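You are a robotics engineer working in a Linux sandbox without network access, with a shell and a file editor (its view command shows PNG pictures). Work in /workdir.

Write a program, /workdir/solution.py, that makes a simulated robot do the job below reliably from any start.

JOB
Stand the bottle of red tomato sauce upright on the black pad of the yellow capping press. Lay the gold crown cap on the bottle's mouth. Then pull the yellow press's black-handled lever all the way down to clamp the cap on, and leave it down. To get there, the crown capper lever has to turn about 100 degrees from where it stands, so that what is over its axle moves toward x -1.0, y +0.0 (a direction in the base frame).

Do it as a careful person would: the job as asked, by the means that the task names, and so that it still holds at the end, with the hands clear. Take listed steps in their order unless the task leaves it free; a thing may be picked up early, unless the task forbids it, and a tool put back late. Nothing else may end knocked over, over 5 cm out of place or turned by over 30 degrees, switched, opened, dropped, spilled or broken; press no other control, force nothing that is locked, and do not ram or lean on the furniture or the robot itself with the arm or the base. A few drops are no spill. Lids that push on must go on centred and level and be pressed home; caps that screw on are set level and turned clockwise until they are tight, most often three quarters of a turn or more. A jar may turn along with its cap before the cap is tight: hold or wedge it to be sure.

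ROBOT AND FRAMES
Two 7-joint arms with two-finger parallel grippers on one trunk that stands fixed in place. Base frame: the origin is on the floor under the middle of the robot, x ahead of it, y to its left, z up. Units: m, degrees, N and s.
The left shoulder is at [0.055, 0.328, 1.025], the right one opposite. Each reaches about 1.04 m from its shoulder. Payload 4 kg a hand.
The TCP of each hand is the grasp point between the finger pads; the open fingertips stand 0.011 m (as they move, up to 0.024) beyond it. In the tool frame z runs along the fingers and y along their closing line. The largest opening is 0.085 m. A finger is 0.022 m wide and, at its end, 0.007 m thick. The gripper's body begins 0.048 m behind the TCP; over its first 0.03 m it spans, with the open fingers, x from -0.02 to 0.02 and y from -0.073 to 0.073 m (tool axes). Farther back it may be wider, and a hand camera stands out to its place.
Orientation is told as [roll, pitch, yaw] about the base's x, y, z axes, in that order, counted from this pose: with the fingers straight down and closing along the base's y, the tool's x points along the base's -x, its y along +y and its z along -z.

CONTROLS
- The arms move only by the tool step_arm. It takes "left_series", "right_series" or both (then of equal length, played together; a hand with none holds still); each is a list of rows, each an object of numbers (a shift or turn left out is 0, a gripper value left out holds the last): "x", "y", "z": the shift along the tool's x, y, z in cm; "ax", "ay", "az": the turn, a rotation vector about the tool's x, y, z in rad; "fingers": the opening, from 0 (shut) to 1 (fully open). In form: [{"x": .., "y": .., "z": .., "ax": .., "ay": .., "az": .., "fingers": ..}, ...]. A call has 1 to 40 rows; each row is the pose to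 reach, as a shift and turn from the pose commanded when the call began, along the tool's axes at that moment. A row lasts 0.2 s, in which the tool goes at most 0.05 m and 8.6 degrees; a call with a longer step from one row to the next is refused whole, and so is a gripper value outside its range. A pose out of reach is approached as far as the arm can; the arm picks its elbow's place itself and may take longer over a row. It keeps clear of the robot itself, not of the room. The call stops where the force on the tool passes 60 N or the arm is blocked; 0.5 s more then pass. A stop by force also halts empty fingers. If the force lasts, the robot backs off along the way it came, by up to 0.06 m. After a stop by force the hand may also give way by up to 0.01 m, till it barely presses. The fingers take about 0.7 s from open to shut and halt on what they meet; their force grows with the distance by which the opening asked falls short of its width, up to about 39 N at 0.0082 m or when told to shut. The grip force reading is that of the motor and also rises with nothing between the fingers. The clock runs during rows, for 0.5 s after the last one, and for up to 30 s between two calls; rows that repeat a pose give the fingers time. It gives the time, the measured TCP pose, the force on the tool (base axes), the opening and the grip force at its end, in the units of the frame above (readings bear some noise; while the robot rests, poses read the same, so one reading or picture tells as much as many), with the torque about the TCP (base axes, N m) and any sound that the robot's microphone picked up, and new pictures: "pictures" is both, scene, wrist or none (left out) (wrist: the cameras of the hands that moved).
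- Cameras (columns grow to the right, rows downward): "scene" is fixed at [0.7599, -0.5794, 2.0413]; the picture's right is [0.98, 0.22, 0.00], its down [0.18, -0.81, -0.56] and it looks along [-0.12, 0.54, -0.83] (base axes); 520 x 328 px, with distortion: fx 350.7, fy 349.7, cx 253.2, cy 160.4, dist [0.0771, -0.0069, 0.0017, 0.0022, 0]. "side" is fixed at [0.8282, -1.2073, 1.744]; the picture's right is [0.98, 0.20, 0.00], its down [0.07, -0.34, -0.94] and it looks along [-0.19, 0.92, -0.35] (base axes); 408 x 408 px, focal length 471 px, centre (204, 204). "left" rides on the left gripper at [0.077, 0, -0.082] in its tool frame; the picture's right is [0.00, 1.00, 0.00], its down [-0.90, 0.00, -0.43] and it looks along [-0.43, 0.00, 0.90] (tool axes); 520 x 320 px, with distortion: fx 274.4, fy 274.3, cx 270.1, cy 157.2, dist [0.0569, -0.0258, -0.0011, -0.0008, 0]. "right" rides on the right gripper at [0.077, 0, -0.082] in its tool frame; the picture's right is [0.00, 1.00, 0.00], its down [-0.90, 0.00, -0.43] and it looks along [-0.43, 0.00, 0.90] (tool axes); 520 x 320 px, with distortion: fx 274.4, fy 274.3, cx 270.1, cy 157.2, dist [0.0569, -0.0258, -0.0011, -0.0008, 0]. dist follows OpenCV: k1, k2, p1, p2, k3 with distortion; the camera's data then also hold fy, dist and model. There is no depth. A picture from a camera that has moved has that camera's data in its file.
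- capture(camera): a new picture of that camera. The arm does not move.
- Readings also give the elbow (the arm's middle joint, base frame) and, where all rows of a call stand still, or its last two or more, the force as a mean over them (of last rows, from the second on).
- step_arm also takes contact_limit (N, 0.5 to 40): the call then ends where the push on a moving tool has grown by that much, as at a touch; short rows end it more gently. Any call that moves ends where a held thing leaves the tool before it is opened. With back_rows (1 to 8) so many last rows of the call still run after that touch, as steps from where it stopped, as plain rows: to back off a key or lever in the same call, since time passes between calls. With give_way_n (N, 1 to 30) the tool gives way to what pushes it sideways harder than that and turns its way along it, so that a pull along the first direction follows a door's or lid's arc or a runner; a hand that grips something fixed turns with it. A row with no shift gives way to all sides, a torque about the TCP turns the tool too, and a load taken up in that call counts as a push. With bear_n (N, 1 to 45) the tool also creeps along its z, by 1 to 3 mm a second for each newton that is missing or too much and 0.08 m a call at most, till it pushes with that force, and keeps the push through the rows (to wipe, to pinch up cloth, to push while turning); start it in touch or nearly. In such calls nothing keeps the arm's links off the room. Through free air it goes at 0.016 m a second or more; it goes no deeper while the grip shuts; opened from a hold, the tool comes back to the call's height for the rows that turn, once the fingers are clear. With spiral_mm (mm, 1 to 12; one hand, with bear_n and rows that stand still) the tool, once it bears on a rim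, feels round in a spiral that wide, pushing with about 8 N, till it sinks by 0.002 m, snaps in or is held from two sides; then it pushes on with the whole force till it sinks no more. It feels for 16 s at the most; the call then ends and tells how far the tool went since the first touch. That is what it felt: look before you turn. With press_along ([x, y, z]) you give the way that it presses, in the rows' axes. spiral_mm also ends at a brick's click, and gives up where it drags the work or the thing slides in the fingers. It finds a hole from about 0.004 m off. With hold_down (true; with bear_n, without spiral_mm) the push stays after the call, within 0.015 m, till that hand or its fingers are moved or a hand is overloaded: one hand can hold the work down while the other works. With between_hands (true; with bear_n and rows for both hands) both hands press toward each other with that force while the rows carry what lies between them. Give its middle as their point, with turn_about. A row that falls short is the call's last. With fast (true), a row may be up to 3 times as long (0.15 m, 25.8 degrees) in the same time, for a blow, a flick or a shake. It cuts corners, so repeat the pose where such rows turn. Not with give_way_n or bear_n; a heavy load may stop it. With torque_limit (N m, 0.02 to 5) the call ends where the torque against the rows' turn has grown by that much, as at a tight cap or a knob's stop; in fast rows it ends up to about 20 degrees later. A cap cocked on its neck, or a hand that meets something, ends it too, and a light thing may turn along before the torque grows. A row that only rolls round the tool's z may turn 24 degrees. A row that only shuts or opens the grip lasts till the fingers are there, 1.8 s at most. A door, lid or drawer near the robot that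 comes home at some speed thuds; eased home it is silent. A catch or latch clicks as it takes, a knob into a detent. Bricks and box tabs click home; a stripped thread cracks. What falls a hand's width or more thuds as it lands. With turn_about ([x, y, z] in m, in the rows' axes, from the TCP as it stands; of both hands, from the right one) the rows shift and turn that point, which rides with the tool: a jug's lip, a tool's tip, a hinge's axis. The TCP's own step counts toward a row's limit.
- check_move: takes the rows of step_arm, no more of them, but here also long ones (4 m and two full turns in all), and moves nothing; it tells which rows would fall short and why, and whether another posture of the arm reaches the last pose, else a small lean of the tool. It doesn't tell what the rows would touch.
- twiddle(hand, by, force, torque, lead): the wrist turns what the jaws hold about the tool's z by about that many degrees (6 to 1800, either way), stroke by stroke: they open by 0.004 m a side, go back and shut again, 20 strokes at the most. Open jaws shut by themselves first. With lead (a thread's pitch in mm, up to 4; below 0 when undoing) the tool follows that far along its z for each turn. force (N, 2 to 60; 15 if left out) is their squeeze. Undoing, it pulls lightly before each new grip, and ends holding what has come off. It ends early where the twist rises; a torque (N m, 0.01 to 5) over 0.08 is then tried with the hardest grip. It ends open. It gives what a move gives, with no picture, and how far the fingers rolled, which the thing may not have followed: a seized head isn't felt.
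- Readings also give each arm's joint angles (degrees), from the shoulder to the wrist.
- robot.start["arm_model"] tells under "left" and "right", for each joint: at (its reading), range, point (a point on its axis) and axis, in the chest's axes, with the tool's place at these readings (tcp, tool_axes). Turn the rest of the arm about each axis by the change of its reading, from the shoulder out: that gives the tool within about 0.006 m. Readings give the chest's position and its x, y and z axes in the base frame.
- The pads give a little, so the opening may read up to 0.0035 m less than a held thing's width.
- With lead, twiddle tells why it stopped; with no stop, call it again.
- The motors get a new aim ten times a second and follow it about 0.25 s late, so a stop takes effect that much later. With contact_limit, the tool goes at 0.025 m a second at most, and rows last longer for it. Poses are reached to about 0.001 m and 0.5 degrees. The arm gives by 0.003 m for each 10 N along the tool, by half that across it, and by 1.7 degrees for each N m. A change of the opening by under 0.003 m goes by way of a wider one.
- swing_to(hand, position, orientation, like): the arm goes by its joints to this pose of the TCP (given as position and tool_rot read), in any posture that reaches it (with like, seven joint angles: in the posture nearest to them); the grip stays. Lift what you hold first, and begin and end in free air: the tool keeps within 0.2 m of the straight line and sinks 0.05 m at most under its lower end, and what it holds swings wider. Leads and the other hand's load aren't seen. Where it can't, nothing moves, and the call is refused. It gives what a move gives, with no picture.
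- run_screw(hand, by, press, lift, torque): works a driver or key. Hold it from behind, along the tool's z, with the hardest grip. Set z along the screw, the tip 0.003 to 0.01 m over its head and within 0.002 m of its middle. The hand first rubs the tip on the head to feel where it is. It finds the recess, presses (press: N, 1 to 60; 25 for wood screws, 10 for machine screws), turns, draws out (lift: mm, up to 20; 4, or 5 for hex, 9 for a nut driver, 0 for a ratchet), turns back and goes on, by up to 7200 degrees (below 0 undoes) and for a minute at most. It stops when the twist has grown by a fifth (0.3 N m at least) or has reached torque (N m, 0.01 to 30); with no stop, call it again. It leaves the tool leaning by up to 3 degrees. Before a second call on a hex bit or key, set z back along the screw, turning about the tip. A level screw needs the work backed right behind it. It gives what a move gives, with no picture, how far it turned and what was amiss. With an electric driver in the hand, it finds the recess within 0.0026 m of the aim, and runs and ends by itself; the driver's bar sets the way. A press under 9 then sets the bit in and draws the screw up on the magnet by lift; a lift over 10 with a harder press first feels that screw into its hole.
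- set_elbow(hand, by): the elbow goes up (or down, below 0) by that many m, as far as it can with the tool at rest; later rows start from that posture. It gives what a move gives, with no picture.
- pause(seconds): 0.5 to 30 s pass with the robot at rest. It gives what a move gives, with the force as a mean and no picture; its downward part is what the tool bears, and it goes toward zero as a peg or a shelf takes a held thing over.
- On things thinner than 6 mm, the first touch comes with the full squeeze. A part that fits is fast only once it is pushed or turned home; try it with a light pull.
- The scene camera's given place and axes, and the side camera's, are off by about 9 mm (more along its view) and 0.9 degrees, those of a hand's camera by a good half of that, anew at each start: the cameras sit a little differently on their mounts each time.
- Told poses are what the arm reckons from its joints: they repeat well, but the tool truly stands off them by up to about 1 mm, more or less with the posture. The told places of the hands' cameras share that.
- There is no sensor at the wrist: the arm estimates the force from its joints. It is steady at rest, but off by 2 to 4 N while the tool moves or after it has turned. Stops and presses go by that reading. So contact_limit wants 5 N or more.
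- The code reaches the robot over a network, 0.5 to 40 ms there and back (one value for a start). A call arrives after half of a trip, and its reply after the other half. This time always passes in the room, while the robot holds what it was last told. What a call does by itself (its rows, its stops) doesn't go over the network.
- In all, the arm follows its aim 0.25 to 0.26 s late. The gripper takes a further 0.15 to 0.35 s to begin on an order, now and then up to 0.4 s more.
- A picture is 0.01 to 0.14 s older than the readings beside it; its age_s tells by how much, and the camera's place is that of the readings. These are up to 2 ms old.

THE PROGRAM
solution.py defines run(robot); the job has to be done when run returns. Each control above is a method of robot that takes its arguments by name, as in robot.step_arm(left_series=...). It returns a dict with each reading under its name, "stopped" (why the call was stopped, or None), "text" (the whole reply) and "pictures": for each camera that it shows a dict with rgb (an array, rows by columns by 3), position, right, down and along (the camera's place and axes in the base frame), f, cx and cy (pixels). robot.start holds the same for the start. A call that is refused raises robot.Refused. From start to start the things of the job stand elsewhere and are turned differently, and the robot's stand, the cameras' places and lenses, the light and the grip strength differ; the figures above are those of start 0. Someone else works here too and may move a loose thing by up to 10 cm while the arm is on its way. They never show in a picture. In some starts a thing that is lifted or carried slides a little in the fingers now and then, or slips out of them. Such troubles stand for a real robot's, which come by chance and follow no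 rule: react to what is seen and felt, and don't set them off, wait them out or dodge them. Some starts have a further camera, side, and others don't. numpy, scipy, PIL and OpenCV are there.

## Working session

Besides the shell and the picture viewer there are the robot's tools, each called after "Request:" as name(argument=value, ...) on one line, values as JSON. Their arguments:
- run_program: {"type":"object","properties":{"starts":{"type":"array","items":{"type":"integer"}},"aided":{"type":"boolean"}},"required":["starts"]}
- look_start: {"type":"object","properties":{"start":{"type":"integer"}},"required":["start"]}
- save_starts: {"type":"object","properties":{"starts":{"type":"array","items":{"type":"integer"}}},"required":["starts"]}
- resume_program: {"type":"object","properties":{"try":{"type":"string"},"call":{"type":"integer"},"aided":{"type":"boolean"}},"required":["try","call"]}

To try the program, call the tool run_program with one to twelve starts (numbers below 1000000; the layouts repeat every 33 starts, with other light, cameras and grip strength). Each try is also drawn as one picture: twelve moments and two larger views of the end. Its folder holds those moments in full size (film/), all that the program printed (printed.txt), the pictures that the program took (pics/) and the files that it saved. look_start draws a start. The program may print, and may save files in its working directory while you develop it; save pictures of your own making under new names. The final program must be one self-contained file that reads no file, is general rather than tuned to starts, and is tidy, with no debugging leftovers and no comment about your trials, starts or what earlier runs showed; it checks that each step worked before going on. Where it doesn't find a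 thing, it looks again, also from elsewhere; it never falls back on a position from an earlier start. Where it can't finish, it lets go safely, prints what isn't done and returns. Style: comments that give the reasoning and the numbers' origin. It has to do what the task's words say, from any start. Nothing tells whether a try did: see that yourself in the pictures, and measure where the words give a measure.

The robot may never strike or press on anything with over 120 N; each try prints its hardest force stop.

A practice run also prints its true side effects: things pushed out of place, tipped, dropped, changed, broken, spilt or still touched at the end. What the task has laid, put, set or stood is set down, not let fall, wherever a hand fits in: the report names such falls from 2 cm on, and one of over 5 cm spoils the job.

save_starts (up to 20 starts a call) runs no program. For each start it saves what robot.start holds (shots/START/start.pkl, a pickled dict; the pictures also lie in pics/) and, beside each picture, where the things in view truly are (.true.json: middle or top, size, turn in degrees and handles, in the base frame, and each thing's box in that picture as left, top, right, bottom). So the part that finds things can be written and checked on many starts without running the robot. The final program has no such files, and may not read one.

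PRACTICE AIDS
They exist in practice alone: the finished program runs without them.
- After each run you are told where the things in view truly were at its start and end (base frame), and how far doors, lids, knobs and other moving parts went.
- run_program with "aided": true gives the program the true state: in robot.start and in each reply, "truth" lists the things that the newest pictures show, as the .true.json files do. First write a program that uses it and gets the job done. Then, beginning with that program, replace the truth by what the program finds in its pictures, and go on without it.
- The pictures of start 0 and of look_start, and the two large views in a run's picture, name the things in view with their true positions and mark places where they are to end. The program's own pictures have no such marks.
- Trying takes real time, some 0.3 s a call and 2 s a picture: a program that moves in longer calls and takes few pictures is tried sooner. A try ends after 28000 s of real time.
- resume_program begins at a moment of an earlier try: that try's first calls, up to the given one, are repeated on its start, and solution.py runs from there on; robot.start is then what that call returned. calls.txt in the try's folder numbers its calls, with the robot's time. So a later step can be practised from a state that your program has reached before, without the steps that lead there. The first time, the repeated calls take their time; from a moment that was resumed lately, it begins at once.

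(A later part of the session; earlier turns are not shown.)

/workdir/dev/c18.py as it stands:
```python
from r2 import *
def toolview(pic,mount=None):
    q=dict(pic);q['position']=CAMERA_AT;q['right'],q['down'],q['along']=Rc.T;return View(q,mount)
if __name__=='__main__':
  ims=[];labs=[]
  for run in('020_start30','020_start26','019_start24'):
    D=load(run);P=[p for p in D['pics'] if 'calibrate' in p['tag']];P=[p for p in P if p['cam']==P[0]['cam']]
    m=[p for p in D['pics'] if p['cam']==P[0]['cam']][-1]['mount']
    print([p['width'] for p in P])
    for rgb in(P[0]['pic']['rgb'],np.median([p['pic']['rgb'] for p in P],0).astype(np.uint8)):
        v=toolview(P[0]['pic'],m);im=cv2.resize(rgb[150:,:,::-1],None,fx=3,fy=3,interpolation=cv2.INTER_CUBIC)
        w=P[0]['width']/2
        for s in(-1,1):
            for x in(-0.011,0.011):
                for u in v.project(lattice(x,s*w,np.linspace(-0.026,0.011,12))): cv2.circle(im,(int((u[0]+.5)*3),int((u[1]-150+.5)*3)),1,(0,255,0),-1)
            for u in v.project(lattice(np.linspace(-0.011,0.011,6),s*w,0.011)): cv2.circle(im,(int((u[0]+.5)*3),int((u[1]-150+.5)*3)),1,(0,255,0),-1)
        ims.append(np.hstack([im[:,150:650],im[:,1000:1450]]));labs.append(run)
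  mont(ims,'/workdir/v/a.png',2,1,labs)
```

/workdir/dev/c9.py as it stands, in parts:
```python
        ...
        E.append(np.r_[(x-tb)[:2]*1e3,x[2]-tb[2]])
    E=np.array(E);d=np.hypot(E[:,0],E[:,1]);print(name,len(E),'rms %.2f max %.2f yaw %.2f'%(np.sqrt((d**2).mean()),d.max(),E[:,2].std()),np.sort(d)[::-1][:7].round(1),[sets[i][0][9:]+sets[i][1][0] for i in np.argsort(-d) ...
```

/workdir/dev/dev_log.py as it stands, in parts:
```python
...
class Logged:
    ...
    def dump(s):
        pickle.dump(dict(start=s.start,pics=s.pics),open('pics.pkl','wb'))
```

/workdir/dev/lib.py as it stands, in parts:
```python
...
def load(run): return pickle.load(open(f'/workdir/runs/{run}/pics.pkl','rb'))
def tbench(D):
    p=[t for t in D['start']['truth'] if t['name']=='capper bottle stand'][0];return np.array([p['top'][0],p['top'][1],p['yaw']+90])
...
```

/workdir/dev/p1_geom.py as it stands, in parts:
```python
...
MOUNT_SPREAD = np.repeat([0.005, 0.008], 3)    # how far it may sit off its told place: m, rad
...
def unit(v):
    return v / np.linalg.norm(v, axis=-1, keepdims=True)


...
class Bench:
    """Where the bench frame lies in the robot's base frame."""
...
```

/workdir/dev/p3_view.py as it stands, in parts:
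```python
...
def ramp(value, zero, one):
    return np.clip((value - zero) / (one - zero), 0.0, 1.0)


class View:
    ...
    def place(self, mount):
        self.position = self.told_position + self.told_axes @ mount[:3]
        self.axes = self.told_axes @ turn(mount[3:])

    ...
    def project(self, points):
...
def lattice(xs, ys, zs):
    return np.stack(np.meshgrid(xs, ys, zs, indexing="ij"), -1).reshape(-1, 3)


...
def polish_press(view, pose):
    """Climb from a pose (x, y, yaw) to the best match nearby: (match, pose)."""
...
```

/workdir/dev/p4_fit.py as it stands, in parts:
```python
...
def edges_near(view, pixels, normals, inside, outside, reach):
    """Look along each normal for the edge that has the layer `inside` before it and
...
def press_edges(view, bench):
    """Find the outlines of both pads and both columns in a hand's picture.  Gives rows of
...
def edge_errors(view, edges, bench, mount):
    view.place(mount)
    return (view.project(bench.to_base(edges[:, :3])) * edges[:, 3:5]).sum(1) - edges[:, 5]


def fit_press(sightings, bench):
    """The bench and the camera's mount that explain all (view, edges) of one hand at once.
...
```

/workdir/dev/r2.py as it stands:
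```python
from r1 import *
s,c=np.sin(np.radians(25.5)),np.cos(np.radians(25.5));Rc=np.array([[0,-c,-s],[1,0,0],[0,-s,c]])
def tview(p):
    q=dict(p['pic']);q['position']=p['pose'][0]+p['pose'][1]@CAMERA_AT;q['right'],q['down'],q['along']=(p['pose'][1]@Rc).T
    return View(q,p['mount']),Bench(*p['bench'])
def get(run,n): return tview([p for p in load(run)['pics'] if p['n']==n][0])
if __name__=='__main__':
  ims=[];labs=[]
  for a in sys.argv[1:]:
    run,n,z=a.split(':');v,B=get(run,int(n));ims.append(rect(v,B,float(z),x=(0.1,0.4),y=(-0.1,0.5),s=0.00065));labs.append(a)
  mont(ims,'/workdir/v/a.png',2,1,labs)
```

View /workdir/v/a.png

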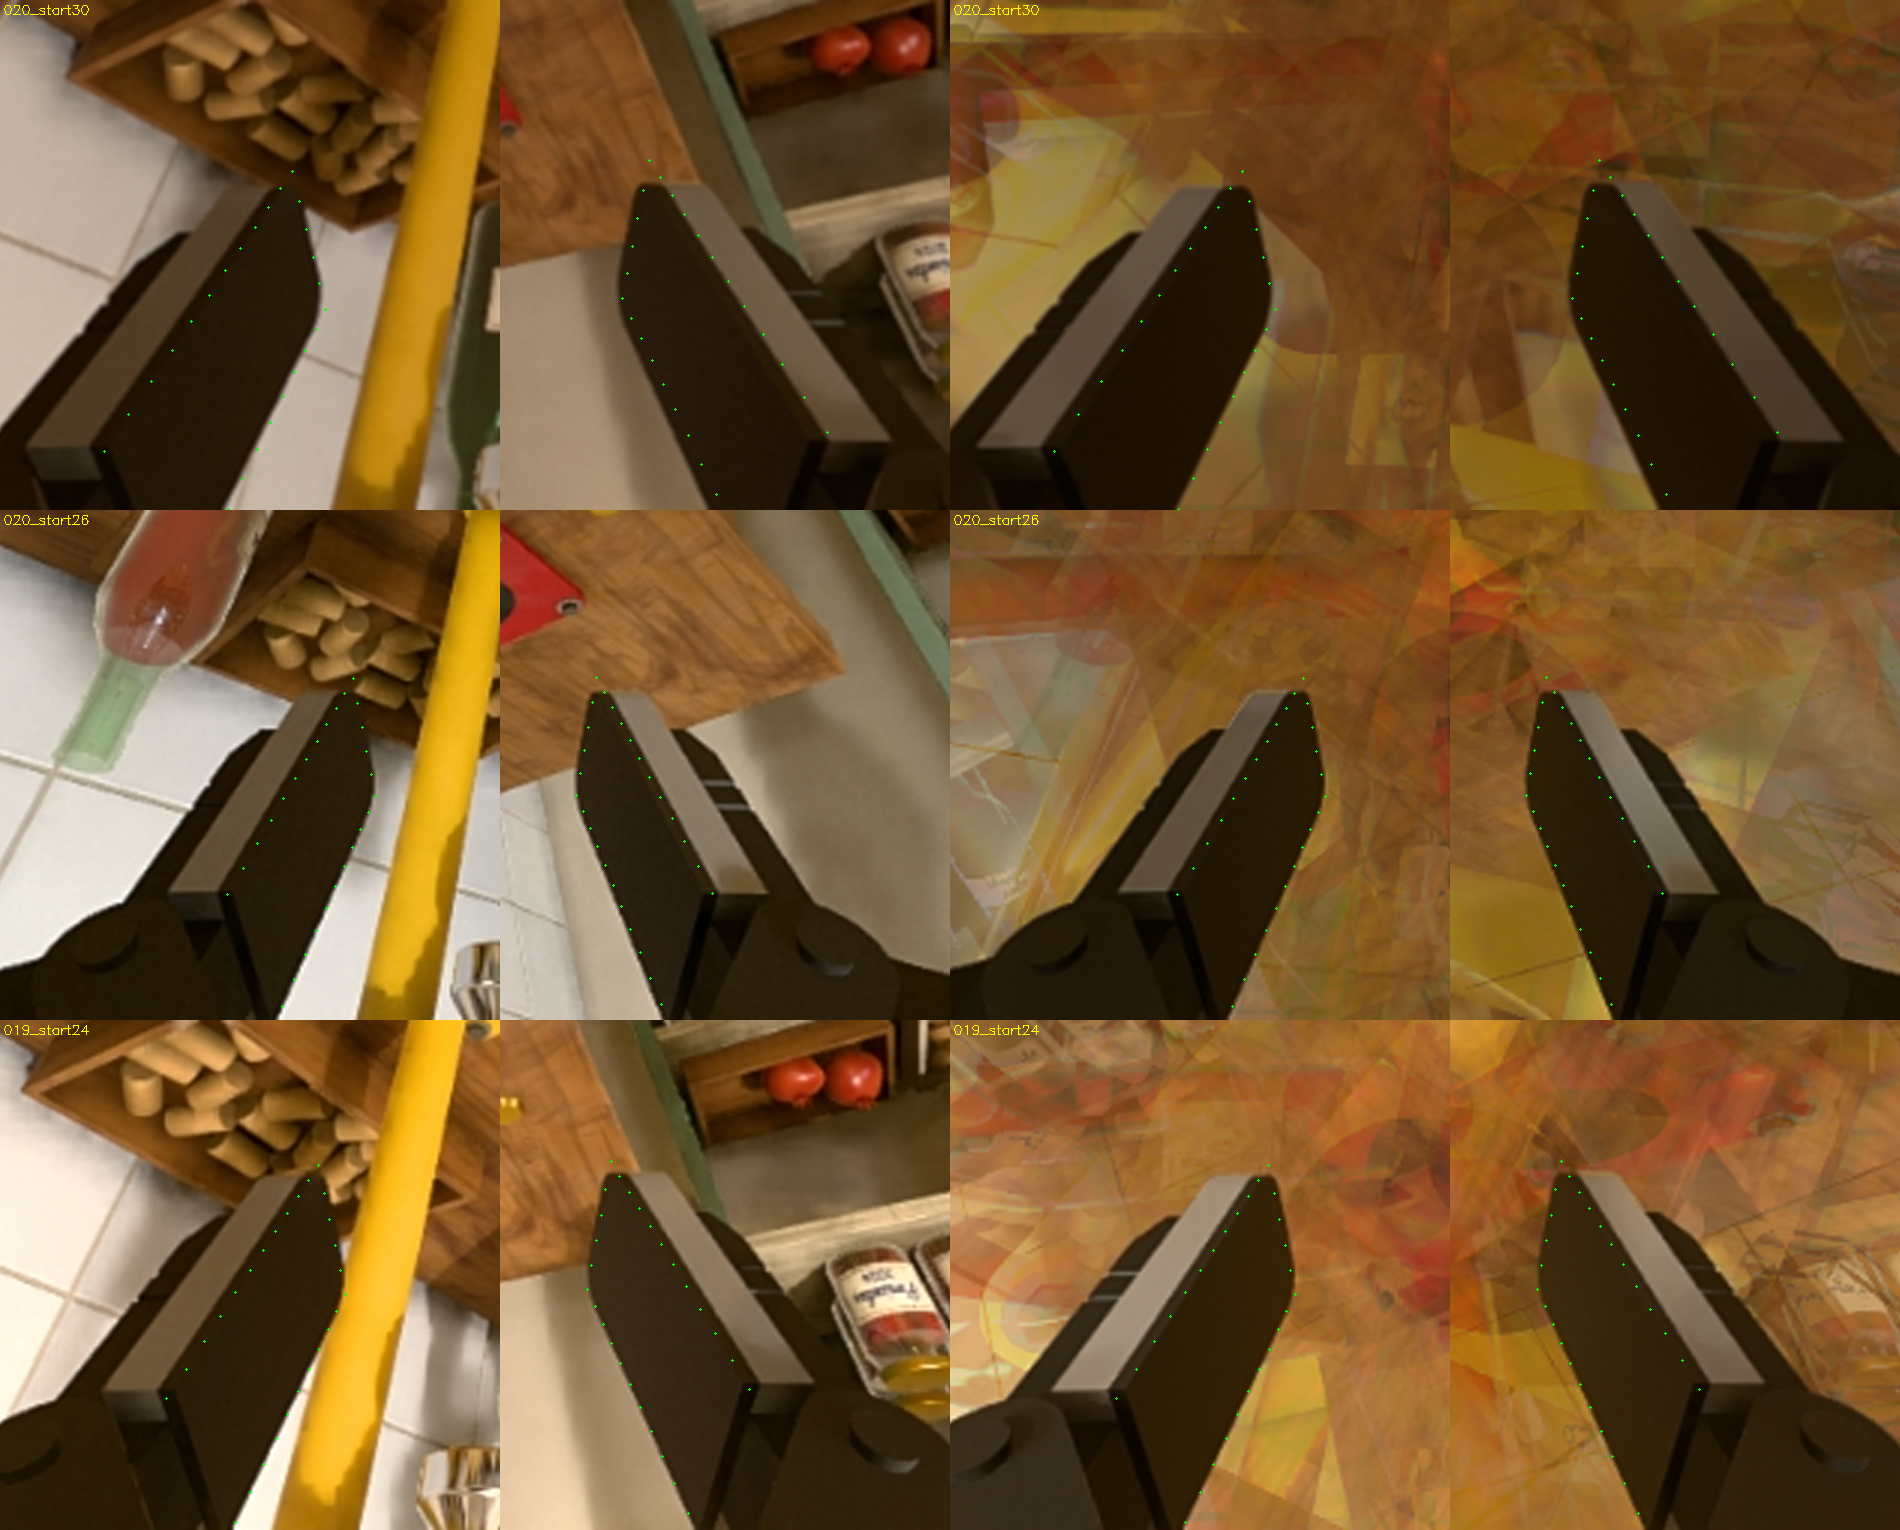

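```bash
cd /workdir/dev; cat > c19.py <<'E'
from c18 import *
def finger_edges(pics,mount,tip=0.011,half=0.011,gap=0.0425):
    v=toolview(dict(pics[0],rgb=np.median([p['rgb'] for p in pics],0)),mount)
    dark=ramp(v.bright,75,55);lines=[]
    for s in(-1,1): lines+=[(lattice(-half,s*gap,np.linspace(-0.02,0.005,14)),s),(lattice(np.linspace(-0.006,0.006,10),s*gap,tip),s)]
    m=mount.copy()
    for reach in(6,3,2):
        v.place(m);E=[]
        for pts,s in lines:
            px=v.project(pts);t=unit(px[-1]-px[0]);n=np.array([t[1],-t[0]]);n=n*np.sign(-s*n[0]);n=np.tile(n,(len(px),1))
            d,c=edges_near(v,px,n,dark,1-dark,reach);E.append(np.c_[pts,n,(px*n).sum(1)+d][c])
        E=np.vstack(E)
        m=least_squares(lambda x:np.r_[ferr(v,E,x),(x-mount)/np.repeat([0.003,0.002],3)],m,loss='soft_l1',f_scale=0.4,x_scale=0.001).x
    return v,E,m
def ferr(v,E,m):
    v.place(m);return (v.project(E[:,:3])*E[:,3:5]).sum(1)-E[:,5]
def fit3(S,bench,F,wf):
    def errors(x):
        rows=[edge_errors(view,edges,Bench(*x[:3]),x[3:]) for view,edges in S]
        return np.concatenate(rows+[0.3*x[3:]/MOUNT_SPREAD,wf*ferr(*F,x[3:])])
    x=least_squares(errors,np.r_[bench.pose_xy,np.zeros(6)],loss='soft_l1',f_scale=0.4,x_scale=np.r_[0.001,0.001,0.2,np.full(6,0.001)]).x
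    return Bench(*x[:3]),x[3:]
if __name__=='__main__':
  R=[]
  for run in sorted(os.listdir('../runs')):
    if run[:3] not in('016','019','020'): continue
    D=load(run);TB=tbench(D)
    for cam in('left','right'):
        P=[p for p in D['pics'] if 'calibrate' in p['tag'] and p['cam']==cam]
        if len(P)<3: continue
        S=[]
        for p in P:
            v,_=tview(dict(p,mount=None));mt,pose=polish_press(v,TB);e=press_edges(v,Bench(*pose))
            if e is not None: S.append((v,e))
        B,m=fit_press(S,Bench(*TB));v,E,m2=finger_edges([p['pic'] for p in P],m)
        r=ferr(v,E,m2)
        print(run,cam[0],len(S),'bench',(B.pose_xy-TB)*(1e3,1e3,1),'dm',(m2-m)[:3]*1e3,np.degrees(m2-m)[3:],'z %.1f'%(m2[2]*1e3),len(E),'rms %.2f'%r.std())
        R.append((run,cam,S,B,m,(v,E),m2,TB,[p for p in D['pics'] if p['cam']==cam and 'calibrate' not in p['tag'] and 'look_at' not in p['tag']]))
  for r in R:
    for v,e in r[2]+[r[5]]:
        for k in('rgb','bright','tint','warmth','yellow','red','dark','paint','sauce'): delattr(v,k)
  pickle.dump([[[(v.__dict__,e) for v,e in r[2]],r[0],r[1],r[3].pose_xy,r[4],(r[5][0].__dict__,r[5][1]),r[6],r[7],r[8]] for r in R],open('fdata.pkl','wb'))
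  print(np.mean([(r[6]-r[4])[:3] for r in R],0)*1e3,np.std([(r[6]-r[4])[:3] for r in R],0)*1e3,np.mean([r[6] for r in R],0)*1e3,np.std([r[6] for r in R],0)*1e3)
E
python3 c19.py
```

```text
016_start10 l 4 bench [-0.22  0.46 -0.07] dm [-0.82 -0.14  0.41] [0.   0.   0.02] z 15.0 34 rms 0.11
016_start11 l 4 bench [-1.77  1.09  0.13] dm [-0.53  0.66  1.28] [-0.    0.01  0.01] z 12.3 37 rms 0.09
016_start12 l 4 bench [-0.33  0.22 -0.3 ] dm [-0.09  1.15 -0.11] [-0.   -0.01 -0.02] z -3.2 45 rms 0.10
016_start12 r 4 bench [-2.9  -2.61 -0.47] dm [-1.09  0.12  3.98] [ 0.   -0.02 -0.3 ] z -9.4 48 rms 0.17
016_start13 l 4 bench [0.7  1.24 0.07] dm [-0.6   0.35  0.67] [-0.    0.02  0.14] z -2.9 48 rms 0.15
016_start13 r 4 bench [3.58 3.55 0.12] dm [ 0.98  2.52 -5.4 ] [-0.   -0.03 -0.19] z 9.3 43 rms 0.16
016_start14 l 4 bench [ 1.16 -1.95  0.03] dm [ 0.41  0.38 -2.07] [-0.    0.02  0.15] z -0.7 46 rms 0.19
016_start14 r 4 bench [ 1.33 -2.64 -0.28] dm [ 0.83 -0.16 -0.66] [ 0.    0.01 -0.  ] z -12.1 48 rms 0.10
016_start15 l 4 bench [ 1.11 -0.07 -0.04] dm [-1.13 -0.01  0.46] [-0.    0.02  0.19] z 5.2 46 rms 0.35
016_start15 r 4 bench [-0.55  0.18 -0.12] dm [0.11 0.26 0.05] [-0.   -0.01 -0.02] z 5.2 46 rms 0.09
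016_start17 l 4 bench [-1.02 -0.56 -0.19] dm [-0.12  0.08  0.45] [ 0.   -0.01 -0.02] z 0.1 47 rms 0.12
016_start18 r 4 bench [ 0.43 -0.    0.09] dm [-0.46  0.56  0.41] [-0.    0.02  0.06] z -1.8 46 rms 0.14
016_start19 l 4 bench [-0.56  2.79 -0.08] dm [-0.77 -2.31  3.36] [-0.   -0.02 -0.11] z 2.5 48 rms 0.26
016_start19 r 4 bench [ 0.52 -0.52 -0.11] dm [ 0.03  0.38 -0.56] [-0.   -0.01 -0.02] z 12.4 36 rms 0.10
016_start20 l 4 bench [-0.6  -0.36 -0.11] dm [-0.78  0.22  0.33] [-0.   -0.   -0.01] z 0.5 48 rms 0.14
016_start9 l 4 bench [-0.14 -0.16 -0.17] dm [-1.24 -0.31  0.53] [-0.    0.01  0.02] z 6.2 41 rms 0.17
016_start9 r 4 bench [ 0.07  0.32 -0.11] dm [ 0.33  0.56 -0.91] [-0.   -0.02 -0.07] z 5.2 48 rms 0.09
019_start10 l 9 bench [-0.4   0.61 -0.09] dm [-0.19  0.38 -0.28] [-0. -0. -0.] z 15.0 34 rms 0.10
019_start10 r 8 bench [ 0.03  0.5  -0.19] dm [ 0.02  0.08 -1.72] [-0.   -0.02 -0.1 ] z 0.8 48 rms 0.15
019_start16 r 8 bench [-0.42 -0.14 -0.29] dm [-0.14 -0.09 -0.91] [-0.   -0.02 -0.04] z -2.9 48 rms 0.14
019_start21 l 4 bench [ 0.64  1.06 -0.28] dm [ 0.5   0.75 -0.5 ] [-0.   -0.02 -0.04] z 2.3 47 rms 0.12
019_start21 r 8 bench [ 0.18  0.4  -0.09] dm [ 0.39  0.13 -1.31] [ 0.   -0.02 -0.06] z -0.4 45 rms 0.24
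019_start22 l 8 bench [ 0.02 -0.04 -0.22] dm [-0.38  0.18 -0.34] [ 0.   -0.   -0.01] z 3.0 45 rms 0.10
019_start23 l 8 bench [ 0.43  0.13 -0.46] dm [-0.07 -0.03 -2.25] [-0.   -0.02 -0.24] z 3.6 44 rms 0.13
019_start24 r 8 bench [ 0.27  0.33 -0.06] dm [ 0.    0.54 -1.24] [-0.   -0.01 -0.04] z 0.7 48 rms 0.09
019_start25 l 4 bench [-2.26  1.02 -0.21] dm [0.18 2.05 1.21] [0.   0.02 0.05] z -9.2 48 rms 0.19
019_start25 r 7 bench [-0.21  0.14 -0.24] dm [ 0.31  0.27 -1.27] [-0.   -0.02 -0.1 ] z 4.3 48 rms 0.13
019_start31 l 4 bench [ 2.13  0.17 -0.09] dm [-0.08  0.61 -1.06] [-0.   -0.02 -0.07] z 10.0 42 rms 0.15
019_start31 r 8 bench [ 0.65  0.31 -0.12] dm [-0.02 -0.27 -1.4 ] [-0.   -0.01 -0.04] z -0.4 48 rms 0.10
020_start26 l 4 bench [-0.5   3.48 -0.1 ] dm [ 0.53 -0.28  2.28] [0.   0.01 0.03] z 0.8 48 rms 0.17
020_start26 r 8 bench [ 0.64 -0.52 -0.2 ] dm [ 0.5   0.49 -1.65] [-0.   -0.02 -0.04] z -8.3 48 rms 0.13
020_start27 r 8 bench [ 0.26 -0.28 -0.36] dm [-0.01  0.19 -1.61] [-0.   -0.02 -0.17] z 3.2 47 rms 0.12
020_start28 l 4 bench [ 0.18  0.09 -0.2 ] dm [-0.29  0.16  0.38] [-0.   -0.01 -0.01] z -11.8 48 rms 0.09
020_start28 r 8 bench [ 0.57  1.15 -0.28] dm [-0.53  0.29 -1.1 ] [-0.   -0.02 -0.05] z 6.4 46 rms 0.09
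020_start29 l 9 bench [-0.5   0.55 -0.04] dm [0.06 0.05 0.68] [0. 0. 0.] z 8.3 42 rms 0.12
020_start30 l 4 bench [-0.59  0.26 -0.19] dm [-0.28  0.55 -0.24] [-0.   -0.01 -0.03] z -0.9 48 rms 0.10
020_start30 r 7 bench [-0.86 -0.78 -0.77] dm [ 0.1  -0.32 -1.17] [-0.   -0.02 -0.46] z 10.1 43 rms 0.12
020_start32 l 8 bench [ 0.17  0.88 -0.24] dm [-0.31  0.01 -1.34] [-0.   -0.02 -0.06] z 5.2 45 rms 0.10
020_start58 l 4 bench [-2.34  1.99 -0.38] dm [-0.07  0.19  0.76] [ 0.   -0.02 -0.07] z 0.0 42 rms 0.13
020_start58 r 8 bench [-0.65  0.59 -0.36] dm [ 0.1  -0.03 -1.37] [-0.   -0.02 -0.17] z -2.9 48 rms 0.14
020_start64 l 4 bench [-2.75 -2.02 -0.28] dm [-0.19  0.25  2.15] [-0.   -0.01 -0.06] z -4.2 48 rms 0.20
020_start64 r 8 bench [ 1.76  0.33 -0.1 ] dm [-0.25  0.44 -2.3 ] [-0.   -0.01 -0.04] z 8.2 38 rms 0.11
[-0.12  0.26 -0.32] [0.49 0.67 1.6 ] [ 0.51  0.52  2.01 -0.59  0.41  0.99] [2.83 2.85 6.64 5.39 6.58 6.19]
```

```bash
cd /workdir/dev; ls; wc -l p*.py; cat mk.sh
```

```text
an1.py
an2.py
an3.py
an4.py
an5.py
an6.py
an7.py
b1.py
b2.py
b3.py
b4.py
b5.py
base.py
bdata.pkl
c1.py
c10.py
c11.py
c12.py
c13.py
c14.py
c15.py
c16.py
c17.py
c18.py
c19.py
c2.py
c3.py
c4.py
c5.py
c6.py
c7.py
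c8.py
c9.py
corr0.npy
dev_log.py
dev_run.py
dev_tol.py
dev_truth.py
ex1.py
ex2.py
ex3.py
ex4.py
ex5.py
ex6.py
exh.py
f1.py
f2.py
f3.py
f4.py
f5.py
f6.py
f7.py
fdata.pkl
h1.py
h2.py
k1.py
k2.py
k3.py
k4.py
lib.py
mk.sh
old
p0_head.py
p1_geom.py
p2_arm.py
p3_view.py
p4_fit.py
p4b_things.py
p5_ways.py
p6_job.py
r1.py
r2.py
r3.py
t1.py
t2.py
t3.py
t4.py
t5.py
tr.py
x_survey.py
    9 p0_head.py
  301 p1_geom.py
  248 p2_arm.py
  141 p3_view.py
   81 p4_fit.py
  190 p4b_things.py
  196 p5_ways.py
  561 p6_job.py
 1727 total
cd /workdir/dev; cat p0_head.py p1_geom.py p3_view.py $( [ -f p4_fit.py ] && echo p4_fit.py) p4b_things.py p2_arm.py p5_ways.py p6_job.py "$@" > ../solution.py; python3 -m py_compile ../solution.py
```

```bash
cd /workdir/dev; cat p0_head.py p1_geom.py p3_view.py
```

```text
"""Cap a bottle of tomato sauce with the yellow bench press."""
import warnings

import cv2
import numpy as np
from scipy import ndimage
from scipy.optimize import least_squares
from scipy.spatial.transform import Rotation

# ------------------------------------------------------------------ measures
# Lengths are in metres.  The "bench frame" has its origin on the bench top under
# the middle of the yellow press's pad, x toward the press's column and z up.
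BENCH_Z = 0.86            # bench top over the floor
PAD_TOP, PAD_R = 0.010, 0.035
CORKER_Y = 0.26           # the red corker stands beside the press, on a like base plate
COLUMN_X, COLUMN_R = 0.075, 0.016              # of both
BOTTLE_R, BOTTLE_H, NECK_R = 0.031, 0.220, 0.014
SAUCE_PROFILE = [(0.0258, 0.007), (0.0274, 0.011), (0.0274, 0.130), (0.0243, 0.141), (0.018, 0.1538)]
CAP_R, CAP_TOP_R, CAP_H = 0.0158, 0.0131, 0.006
WINE_R, WINE_PITCH = 0.037, 0.095              # a row of three wine bottles behind the corker
WINE_CORNER = np.array([(0.165, 0.245, 0.0), (0.38, 0.39, 0.0)])     # bounds for the first of them
LEVER_PIVOT = np.array([0.022, -0.044, 0.392])
LEVER_LEAN = 11.5         # degrees by which the raised lever leans toward the wall
LEVER_DOWN = 103.3        # degrees from raised to where the bell sits on a clamped cap
HANDLE_AT, HANDLE_R = 0.245, 0.015             # its thickest part: from the axle, radius
MAX_OPENING = 0.085
CAMERA_AT = np.array([0.077, 0.0, -0.0815])     # hand camera, tool frame
CAMERA_LEAN = 25.5        # degrees between its line of sight and the fingers
MOUNT_SPREAD = np.repeat([0.005, 0.008], 3)    # how far it may sit off its told place: m, rad
UP = np.array([0.0, 0.0, 1.0])
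TOOL_DOWN = np.diag([-1.0, 1.0, -1.0])         # tool axes at roll = pitch = yaw = 0


class GiveUp(Exception):
    """The job can't be finished safely; the text says why."""


# ------------------------------------------------------------------ geometry
def unit(v):
    return v / np.linalg.norm(v, axis=-1, keepdims=True)


def turn(rotvec):
    return Rotation.from_rotvec(rotvec).as_matrix()


def turn_z(degrees):
    return turn([0.0, 0.0, np.radians(degrees)])


def rotvec_of(R):
    """Rotation vectors of a stack of matrices (turns well below 180 degrees)."""
    v = 0.5 * np.stack([R[..., 2, 1] - R[..., 1, 2], R[..., 0, 2] - R[..., 2, 0],
                        R[..., 1, 0] - R[..., 0, 1]], -1)
    s = np.linalg.norm(v, axis=-1, keepdims=True)
    c = 0.5 * (np.trace(R, axis1=-2, axis2=-1)[..., None] - 1.0)
    return v * np.arctan2(s, c) / np.maximum(s, 1e-12)


def heading(v):
    return np.degrees(np.arctan2(v[1], v[0]))


def level(azimuth):
    return np.array([np.cos(np.radians(azimuth)), np.sin(np.radians(azimuth)), 0.0])


def wrap(degrees):
    return (degrees + 180.0) % 360.0 - 180.0


def leaning(azimuth, tilt):
    """Tool axes with the fingers leaning from straight down toward `azimuth` by
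    `tilt` degrees, the closing line level and the camera underneath."""
    return turn_z(azimuth) @ turn([0.0, -np.radians(tilt), 0.0]) @ TOOL_DOWN


def viewing(target, azimuth, slant, distance, roll=0.0):
    """Tool pose whose camera looks at `target` from `distance`, toward `azimuth`
    and `slant` degrees off straight down, rolled about its line of sight."""
    sight = leaning(azimuth, slant)[:, 2]
    R = turn(np.radians(roll) * sight) @ leaning(azimuth, slant - CAMERA_LEAN)
    return target - distance * sight - R @ CAMERA_AT, R


def angle_between(R, S):
    return np.degrees(np.arccos(np.clip((np.sum(R * S) - 1.0) / 2, -1.0, 1.0)))


def steps_between(a, b, step, degrees):
    """How many steps of at most these sizes lead from pose a to pose b."""
    need = max(np.linalg.norm(b[0] - a[0]) / step, angle_between(a[1], b[1]) / degrees, 1.0)
    return int(np.ceil(need))


def between(a, b, count):
    """`count` poses on the straight way from pose a (left out) to pose b."""
    share = np.arange(1, count + 1)[:, None] / count
    spin = Rotation.from_matrix(a[1].T @ b[1]).as_rotvec()
    return list(zip(a[0] + share * (b[0] - a[0]), a[1] @ turn(share * spin)))


def through(stations, step, degrees):
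    """Poses in short steps along straight ways from station to station, the first left out."""
    return [pose for a, b in zip(stations, stations[1:])
            for pose in between(a, b, steps_between(a, b, step, degrees))]


class Bench:
    """Where the bench frame lies in the robot's base frame."""

    def __init__(self, x, y, yaw):
        self.origin = np.array([x, y, BENCH_Z])
        self.pose_xy = np.array([x, y, yaw])
        self.R = turn_z(yaw)

    def to_base(self, points):
        return np.asarray(points, float) @ self.R.T + self.origin

    def to_bench(self, points):
        return (np.asarray(points, float) - self.origin) @ self.R

    def pose(self, point, R, tool_point=(0.0, 0.0, 0.0)):
        """The TCP's pose that puts a point of the tool at `point`, with tool axes R."""
        return self.to_base(point - R @ tool_point), self.R @ R


def lever_direction(angle):
    """Along the lever, in the bench frame, when it has been pulled by `angle`."""
    a = np.radians(LEVER_LEAN - angle)
    return np.array([np.sin(a), 0.0, np.cos(a)])


# ------------------------------------------------------------------ kinematics
class Chain:
    """One arm's kinematics, from the arm model; works on stacks of postures."""

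    def __init__(self, model, chest, chest_axes):
        A, chest = np.array(chest_axes, float).T, np.array(chest, float)
        self.q0 = np.radians(model["at"])
        self.low, self.high = np.radians(model["range"]).T
        self.points = np.array(model["point"]) @ A.T + chest
        self.axes = unit(np.array(model["axis"]) @ A.T)
        self.tcp = A @ np.array(model["tcp"]) + chest
        self.tool = Rotation.from_matrix(A @ np.array(model["tool_axes"]).T).as_matrix()
        self.cross = np.array([np.cross(np.eye(3), a) for a in self.axes])

    def forward(self, q):
        """TCP, tool axes, and a point on and the direction of each joint's axis."""
        n = len(q)
        R, t = np.broadcast_to(np.eye(3), (n, 3, 3)), np.zeros((n, 3))
        points, axes = np.empty((n, 7, 3)), np.empty((n, 7, 3))
        for i, K in enumerate(self.cross):
            points[:, i] = R @ self.points[i] + t
            axes[:, i] = R @ self.axes[i]
            a = (q[:, i] - self.q0[i])[:, None, None]
            R = R @ (np.eye(3) + np.sin(a) * K + (1.0 - np.cos(a)) * (K @ K))
            t = points[:, i] - R @ self.points[i]
        return R @ self.tcp + t, R @ self.tool, points, axes

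    def solve(self, q, position, R, rounds, damping=0.01, centring=0.0):
        """Least-motion steps toward the poses, which is also how the arm itself
        follows rows.  `centring` spends the spare freedom on leaving the joints'
        ends.  Gives the postures and how far each misses (m, with 0.2 m a radian)."""
        q = q.copy()
        middle, half = (self.high + self.low) / 2, (self.high - self.low) / 2
        for k in range(rounds + 1):
            p, Rq, points, axes = self.forward(q)
            error = np.concatenate([position - p, 0.2 * rotvec_of(R @ Rq.swapaxes(1, 2))], 1)
            if k == rounds:
                return q, np.linalg.norm(error, axis=1)
            Jt = np.concatenate([np.cross(axes, p[:, None] - points), 0.2 * axes], 2)
            J = Jt.swapaxes(1, 2)
            drift = -centring * ((q - middle) / half) ** 7 * (k < rounds - 3)
            rest = error[..., None] - J @ drift[..., None]
            step = drift + (Jt @ np.linalg.solve(J @ Jt + damping ** 2 * np.eye(6), rest))[..., 0]
            step /= np.maximum(1.0, np.abs(step).max(1, keepdims=True) / 0.5)
            q = np.clip(q + step, self.low, self.high)

    def slack(self, q):
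        """Degrees left to the nearest joint's end."""
        return np.degrees(np.minimum(q - self.low, self.high - q).min(-1))


def arm_balls(points):
    """Balls (centres, radii) that cover the links from the shoulder to the flange."""
    #        from, to joint, share of the way, radius
    layout = [(1, 2, 0.4, 0.06), (1, 2, 0.8, 0.06), (2, 3, 0.2, 0.055), (2, 3, 0.6, 0.06),
              (2, 3, 1.0, 0.07), (3, 4, 0.35, 0.06), (3, 4, 0.7, 0.05), (4, 5, 0.0, 0.045),
              (4, 5, 0.5, 0.05), (4, 5, 1.0, 0.06), (5, 6, 0.3, 0.052), (5, 6, 0.55, 0.044),
              (5, 6, 0.8, 0.042)]
    a, b, share, radius = np.array(layout).T
    a, b = a.astype(int), b.astype(int)
    return points[:, a] + (points[:, b] - points[:, a]) * share[:, None], radius


def hand_balls(opening):
    """Rows (x, y, z, radius) in the tool frame that cover the hand but for its finger
    pads; the outline is measured on pictures taken by the other hand."""
    gap = opening / 2
    balls = [(0, 0, -0.064, 0.020), (0, 0, -0.092, 0.028), (0, 0, -0.122, 0.040),
             (0, 0, -0.150, 0.040), (0.082, 0, -0.100, 0.020), (0.052, 0, -0.116, 0.010)]
    for side in (-1, 1):
        balls += [(0, side * (gap + 0.010), -0.018, 0.014),
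                  (0, side * (0.022 + 0.8 * gap), -0.040, 0.019),
                  (0, side * (0.038 + 0.4 * gap), -0.060, 0.019),
                  (0, side * 0.052, -0.078, 0.019), (0, side * 0.025, -0.072, 0.022),
                  (0.064, side * 0.030, -0.155, 0.021)]
        balls += [(-0.044, side * 0.010, z, 0.014) for z in (-0.094, -0.111)]
    return np.array(balls + [(0.064, 0, -0.155, 0.021)])


def fingertip(opening):
    """How far the fingertips stand beyond the TCP: they swing forward as they shut."""
    return np.interp(opening, [0.0, 0.03, 0.045, 0.06, 0.075, 0.085],
                     [0.0243, 0.0235, 0.0218, 0.0190, 0.0148, 0.011])


def pad_balls(opening):
    """The same for the pads, 0.022 wide and 0.007 thick."""
    tip = fingertip(opening) - 0.0035
    return np.array([(x, side * (opening / 2 + 0.0035), tip - back, 0.0037)
                     for side in (-1, 1) for x in (-0.0075, 0.0075) for back in (0, 0.012)])


# ------------------------------------------------------------------ obstacles
def block(x, y, z, radius=0.0):
    """A box from spans along x, y, z, grown by `radius` in x and y only."""
    spans = np.array([np.broadcast_to(np.array(s, float), 2) for s in (x, y, z)])
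    return np.r_[spans.mean(1), np.ptp(spans, axis=1) / 2, radius]


def block_distance(points, blocks):
    """Distance from each point to the nearest block (negative inside)."""
    x, y, z = (np.ascontiguousarray(points[..., i], np.float32) for i in range(3))
    nearest = np.full(x.shape, 9.0, np.float32)
    for cx, cy, cz, hx, hy, hz, radius in np.asarray(blocks, np.float32):
        dx, dy, dz = np.abs(x - cx) - hx, np.abs(y - cy) - hy, np.abs(z - cz) - hz
        flat = (np.sqrt(np.maximum(dx, 0) ** 2 + np.maximum(dy, 0) ** 2)
                + np.minimum(np.maximum(dx, dy), 0) - radius)
        d = (np.sqrt(np.maximum(flat, 0) ** 2 + np.maximum(dz, 0) ** 2)
             + np.minimum(np.maximum(flat, dz), 0))
        np.minimum(nearest, d, out=nearest)
    return nearest


# Keep-out shapes in the bench frame, measured on pictures rectified to the bench.
BENCH_TOP = [block((-0.2, 0.39), (-0.9, 0.58), (-0.3, 0.0))]
BASE_PLATES = [block((-0.064, 0.100), (y - 0.059, y + 0.059), (0, PAD_TOP), 0.01)
               for y in (0, CORKER_Y)]
BOLTS = [block(x, y + side * 0.055, (0, 0.016), 0.008)
         for x in (-0.06, 0.095) for y in (0, CORKER_Y) for side in (-1, 1)]
FURNITURE = [
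    block(COLUMN_X, 0, (0, 0.37), COLUMN_R + 0.001),                          # press: column
    block(COLUMN_X, 0, (0, 0.04), 0.025),                                     # its foot
    block((-0.015, 0.09), (-0.016, 0.016), (0.361, 0.423), 0.007),           # head
    block(0, 0, (0.314, 0.342), 0.020), block(0, 0, (0.34, 0.525), 0.011),    # bell, ram
    block((0.002, 0.042), (-0.055, 0), (0.372, 0.412)),                       # lever's hub
    block(COLUMN_X, CORKER_Y, (0, 0.52), COLUMN_R + 0.001),                   # corker: column
    block(COLUMN_X, CORKER_Y, (0, 0.04), 0.025),                              # its foot
    block((-0.02, 0.09), (0.24, 0.28), (0.30, 0.37), 0.008),                  # funnel
    block((-0.02, 0.09), (0.21, 0.28), (0.49, 0.58), 0.008),                  # head
    block(0, 0.26, (0.42, 0.68), 0.012),                                      # ram
    block((0.02, 0.09), 0.216, (0.55, 0.86), 0.018),                          # lever
    block((0.189, 0.37), (-0.08, 0.191), (0, 0.046)),                         # tray of corks
    block(0.2, (-0.775, -0.525), (0, 0.125), 0.1),                            # scales
    block(0.2, -0.65, (0, 0.22), 0.05),                                       # their pointer
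    block(-0.05, (-0.72, -0.46), (0, 0.065), 0.025),                          # their weights
    block((-0.12, 0.0), (-0.88, -0.76), (0, 0.045)),                          # soap
    block((0.385, 2), (-3, 3), (-1, 2)),                                      # wall
    block((0.15, 0.4), (-0.9, 0.6), (0.78, 1.2)),                             # shelf on it
    block((-3, 0.4), (0.68, 2), (-1, 2)),                                     # pantry shelves
    block((-0.25, 0.4), (-2, -0.9), (-1, 0.0)),                               # barrel's stand
    block((-0.1, 0.4), (-2, -0.92), (0, 0.65)),                               # barrel
]
# The robot's plate, mast and head, in the base frame.
TRUNK = [block((-0.08, 0.2), (-0.48, 0.48), (0.6, 0.745)), block(-0.03, 0, (0.7, 1.52), 0.035),
         block((-0.11, 0.09), (-0.11, 0.11), (1.48, 1.63))]
# All the room that the bottle may take up, body and neck, till it is found.
ANY_BOTTLE = [block((-0.2, 0.39), (-0.6, 0.5), (0, 0.17)),
              block((-0.185, 0.39), (-0.6, 0.5), (0, PAD_TOP + BOTTLE_H))]


def wine_blocks(firsts):
    """The row of three wine bottles, whose first one stands at any of these places."""
    (x, y, _), (far, left, _) = np.min(firsts, 0), np.max(firsts, 0)
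    return [block((x, far), (y, left + 2 * WINE_PITCH), (0, 0.33), WINE_R + 0.002)]


def grown(blocks, by):
    return [b + by * np.array([0, 0, 0, 0, 0, 1, 1]) for b in blocks]


def bottle_blocks(foot, spare=0.0):
    """The bottle, with `spare` more all round."""
    x, y, z = foot
    return [block(x, y, (z, z + 0.165), BOTTLE_R + spare),
            block(x, y, (z, z + BOTTLE_H + 0.004), NECK_R + 0.002 + spare)]


def lever_blocks(angle, reach=0.285):
    """The lever as a string of small blocks; its handle begins 0.18 from the axle."""
    blocks = []
    for r in np.arange(0.04, reach - 0.009, 0.026):
        x, y, z = LEVER_PIVOT + r * lever_direction(angle)
        size = 0.014 if r > 0.17 else 0.010
        blocks.append(block(x, y, (z - size, z + size), size))
    return blocks



# ------------------------------------------------------------------ pictures
# Least matches that count as a find.  Each lies between what the thing itself scores in
# poor light and the best that anything else in the room does.
PRESS_SURE, BOTTLE_SURE, BOTTLE_FITS, CAP_SURE = 0.55, 0.55, 0.40, 0.45


def ramp(value, zero, one):
    return np.clip((value - zero) / (one - zero), 0.0, 1.0)


class View:
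    """One picture with its camera.  `mount` corrects the camera's told place: a shift
    and a rotation vector, both in the camera's own axes."""

    def __init__(self, picture, mount=None):
        self.rgb = picture["rgb"].astype(np.float32)
        self.told_position = np.array(picture["position"], float)
        axes = np.array([picture["right"], picture["down"], picture["along"]], float).T
        self.told_axes = Rotation.from_matrix(axes).as_matrix()
        self.focal = np.array([picture["f"], picture.get("fy", picture["f"])], float)
        self.centre = np.array([picture["cx"], picture["cy"]], float)
        self.dist = np.array(picture.get("dist", np.zeros(5)), float)
        self.place(np.zeros(6) if mount is None else mount)

        # Wood, tiles, steel and shadows have G close to (R + B) / 2 in any light.  The
        # excess of G, as a share of the brightness, is about +0.2 on yellow paint and
        # gold, -0.18 on the sauce and -0.42 on red paint.
        r, g, b = cv2.split(cv2.GaussianBlur(self.rgb, (0, 0), 0.6))
        self.bright = np.maximum(np.maximum(r, g), b)
        tint = (g - (r + b) / 2) / (self.bright + 8)
        self.tint = tint - np.median(tint[np.abs(tint) < 0.1])       # less the colour cast
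        self.warmth = (r - g) / (self.bright + 8)
        self.yellow = ramp(self.tint, 0.05, 0.12) * ramp(self.warmth, 0.02, 0.1)
        self.red = ramp(self.tint, -0.2, -0.3)
        self.dark = ramp(self.bright, 85, 55) * (1 - self.red)       # pads read 25 to 60
        self.paint = self.yellow * (1 - self.dark)
        self.sauce = (ramp(self.tint, -0.05, -0.10) * (r > b)        # not the blue tiles
                      * (1 - cv2.dilate(self.red, np.ones((3, 3)))))

    def place(self, mount):
        self.position = self.told_position + self.told_axes @ mount[:3]
        self.axes = self.told_axes @ turn(mount[3:])

    def flat(self, points):
        """Where points fall on a plane 1 m ahead of the camera."""
        c = (points - self.position) @ self.axes
        depth = np.maximum(c[..., 2:], 1e-3)
        return np.clip(c[..., :2] / depth, -1.6, 1.6)    # the lens model holds no farther out

    def project(self, points):
        flat = self.flat(points)
        x, y = flat[..., 0], flat[..., 1]
        k1, k2, p1, p2, k3 = self.dist
        r2 = x * x + y * y
        near = np.minimum(r2, 1.6)
        gain = 1 + near * (k1 + near * (k2 + near * k3))
        bent = np.stack([x * gain + 2 * p1 * x * y + p2 * (r2 + 2 * x * x),
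                         y * gain + p1 * (r2 + 2 * y * y) + 2 * p2 * x * y], -1)
        return bent * self.focal + self.centre

    def shows(self, pixels, border=1):
        size = np.array(self.rgb.shape[1::-1])
        return ((pixels >= border) & (pixels <= size - 1 - border)).all(-1)

    def read(self, layer, pixels):
        """Values of a layer at fractional pixels, of any shape."""
        spots = pixels.reshape(-1, 2).astype(np.float32)
        count = len(spots)
        spots = np.resize(spots, (count // 1024 + 1, 1024, 2))     # remap wants a picture
        values = cv2.remap(layer, spots, None, cv2.INTER_LINEAR, borderMode=cv2.BORDER_REPLICATE)
        return values.reshape(-1, *layer.shape[2:])[:count].reshape(pixels.shape[:-1] + layer.shape[2:])

    def share(self, layer, points, unseen=0.0):
        """Mean of a layer over the last axis of points; `unseen` counts outside the picture."""
        pixels = self.project(points)
        return np.where(self.shows(pixels), self.read(layer, pixels), unseen).mean(-1)


def lattice(xs, ys, zs):
    return np.stack(np.meshgrid(xs, ys, zs, indexing="ij"), -1).reshape(-1, 3)


def ring(radius, z, count=48, x=0.0, y=0.0):
    a = np.arange(count) * 2 * np.pi / count
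    return np.stack([x + radius * np.cos(a), y + radius * np.sin(a), np.full(count, z)], 1)


def peaks(score, apart, count):
    """Indices of the highest local maxima of a grid of scores."""
    tops = np.argwhere(score == ndimage.maximum_filter(score, apart))
    return tops[np.argsort(-score[tuple(tops.T)])[:count]]


# ------------------------------------------------------------------ the press
def press_match(view, poses):
    """How well the colours fit the press and the corker at poses (x, y, yaw); 1 at best."""
    plate = np.vstack([ring(0.045, PAD_TOP, 10), ring(0.06, PAD_TOP, 14),
                       lattice((-0.04, 0.065), (-0.058, 0.058), PAD_TOP)])
    pad = np.vstack([ring(0.012, PAD_TOP, 4), ring(0.026, PAD_TOP, 8)])
    around = np.vstack([lattice(np.linspace(-0.07, 0.1, 5), (-0.085, 0.085), 0.0),
                        lattice((-0.092, 0.122), np.linspace(-0.06, 0.06, 4), 0.0)])
    column = lattice(COLUMN_X, 0.0, np.linspace(0.04, 0.34, 10))
    head = lattice((-0.005, 0.035, 0.075), (-0.008, 0.008), (0.38, 0.405))
    beside = np.array([0.0, CORKER_Y, 0.0])
    groups = [(view.paint, plate, 3), (view.dark, pad, 2), (1 - view.yellow, around, 1),
              (view.yellow, column, 2), (view.yellow, head, 1), (view.red, plate + beside, 1.5),
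              (view.dark, pad + beside, 0.5), (view.red, column * (1, 1, 1.5) + beside, 1.5)]
    turns = Rotation.from_euler("z", poses[:, 2:], degrees=True).as_matrix()
    origins = np.c_[poses[:, :2], np.full(len(poses), BENCH_Z)]
    total = sum(weight * view.share(layer, points @ turns.swapaxes(1, 2) + origins[:, None], 0.3)
                for layer, points, weight in groups)
    return total / sum(weight for _, _, weight in groups)


def polish_press(view, pose):
    """Climb from a pose (x, y, yaw) to the best match nearby: (match, pose)."""
    for size in (1.0, 1.0, 0.5, 0.25):
        steps = size * np.arange(-2, 3)
        poses = pose + lattice(0.006 * steps, 0.006 * steps, 2.5 * steps)
        match = press_match(view, poses)
        pose = poses[match >= match.max() - 0.002].mean(0)
    return match.max(), pose


def spot_press(view):
    """Search all that the arms could reach for a dark disc on yellow, then try every
    turn of the press about the best spots: (match, pose)."""
    cell = 0.005
    xs, ys = np.arange(-0.6, 1.4, cell), np.arange(-1.4, 1.4, cell)
    pixels = view.project(lattice(xs, ys, BENCH_Z + PAD_TOP)).reshape(len(xs), len(ys), 2)
    radius = np.hypot(*np.mgrid[-13:14, -13:14]) * cell
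    found = 1.0
    for layer, mask in ((view.paint, (radius > 0.04) & (radius < 0.064)),
                        (view.dark, radius < 0.028)):
        rectified = view.read(layer, pixels) * view.shows(pixels)
        found = found * (0.1 + cv2.filter2D(rectified, -1, (mask / mask.sum()).astype(np.float32)))
    poses = np.vstack([lattice(xs[i] + np.array([-0.012, 0, 0.012]),
                               ys[j] + np.array([-0.012, 0, 0.012]), np.arange(-180, 180, 6))
                       for i, j in peaks(found, 9, 12)])
    return polish_press(view, poses[np.argmax(press_match(view, poses))])
```

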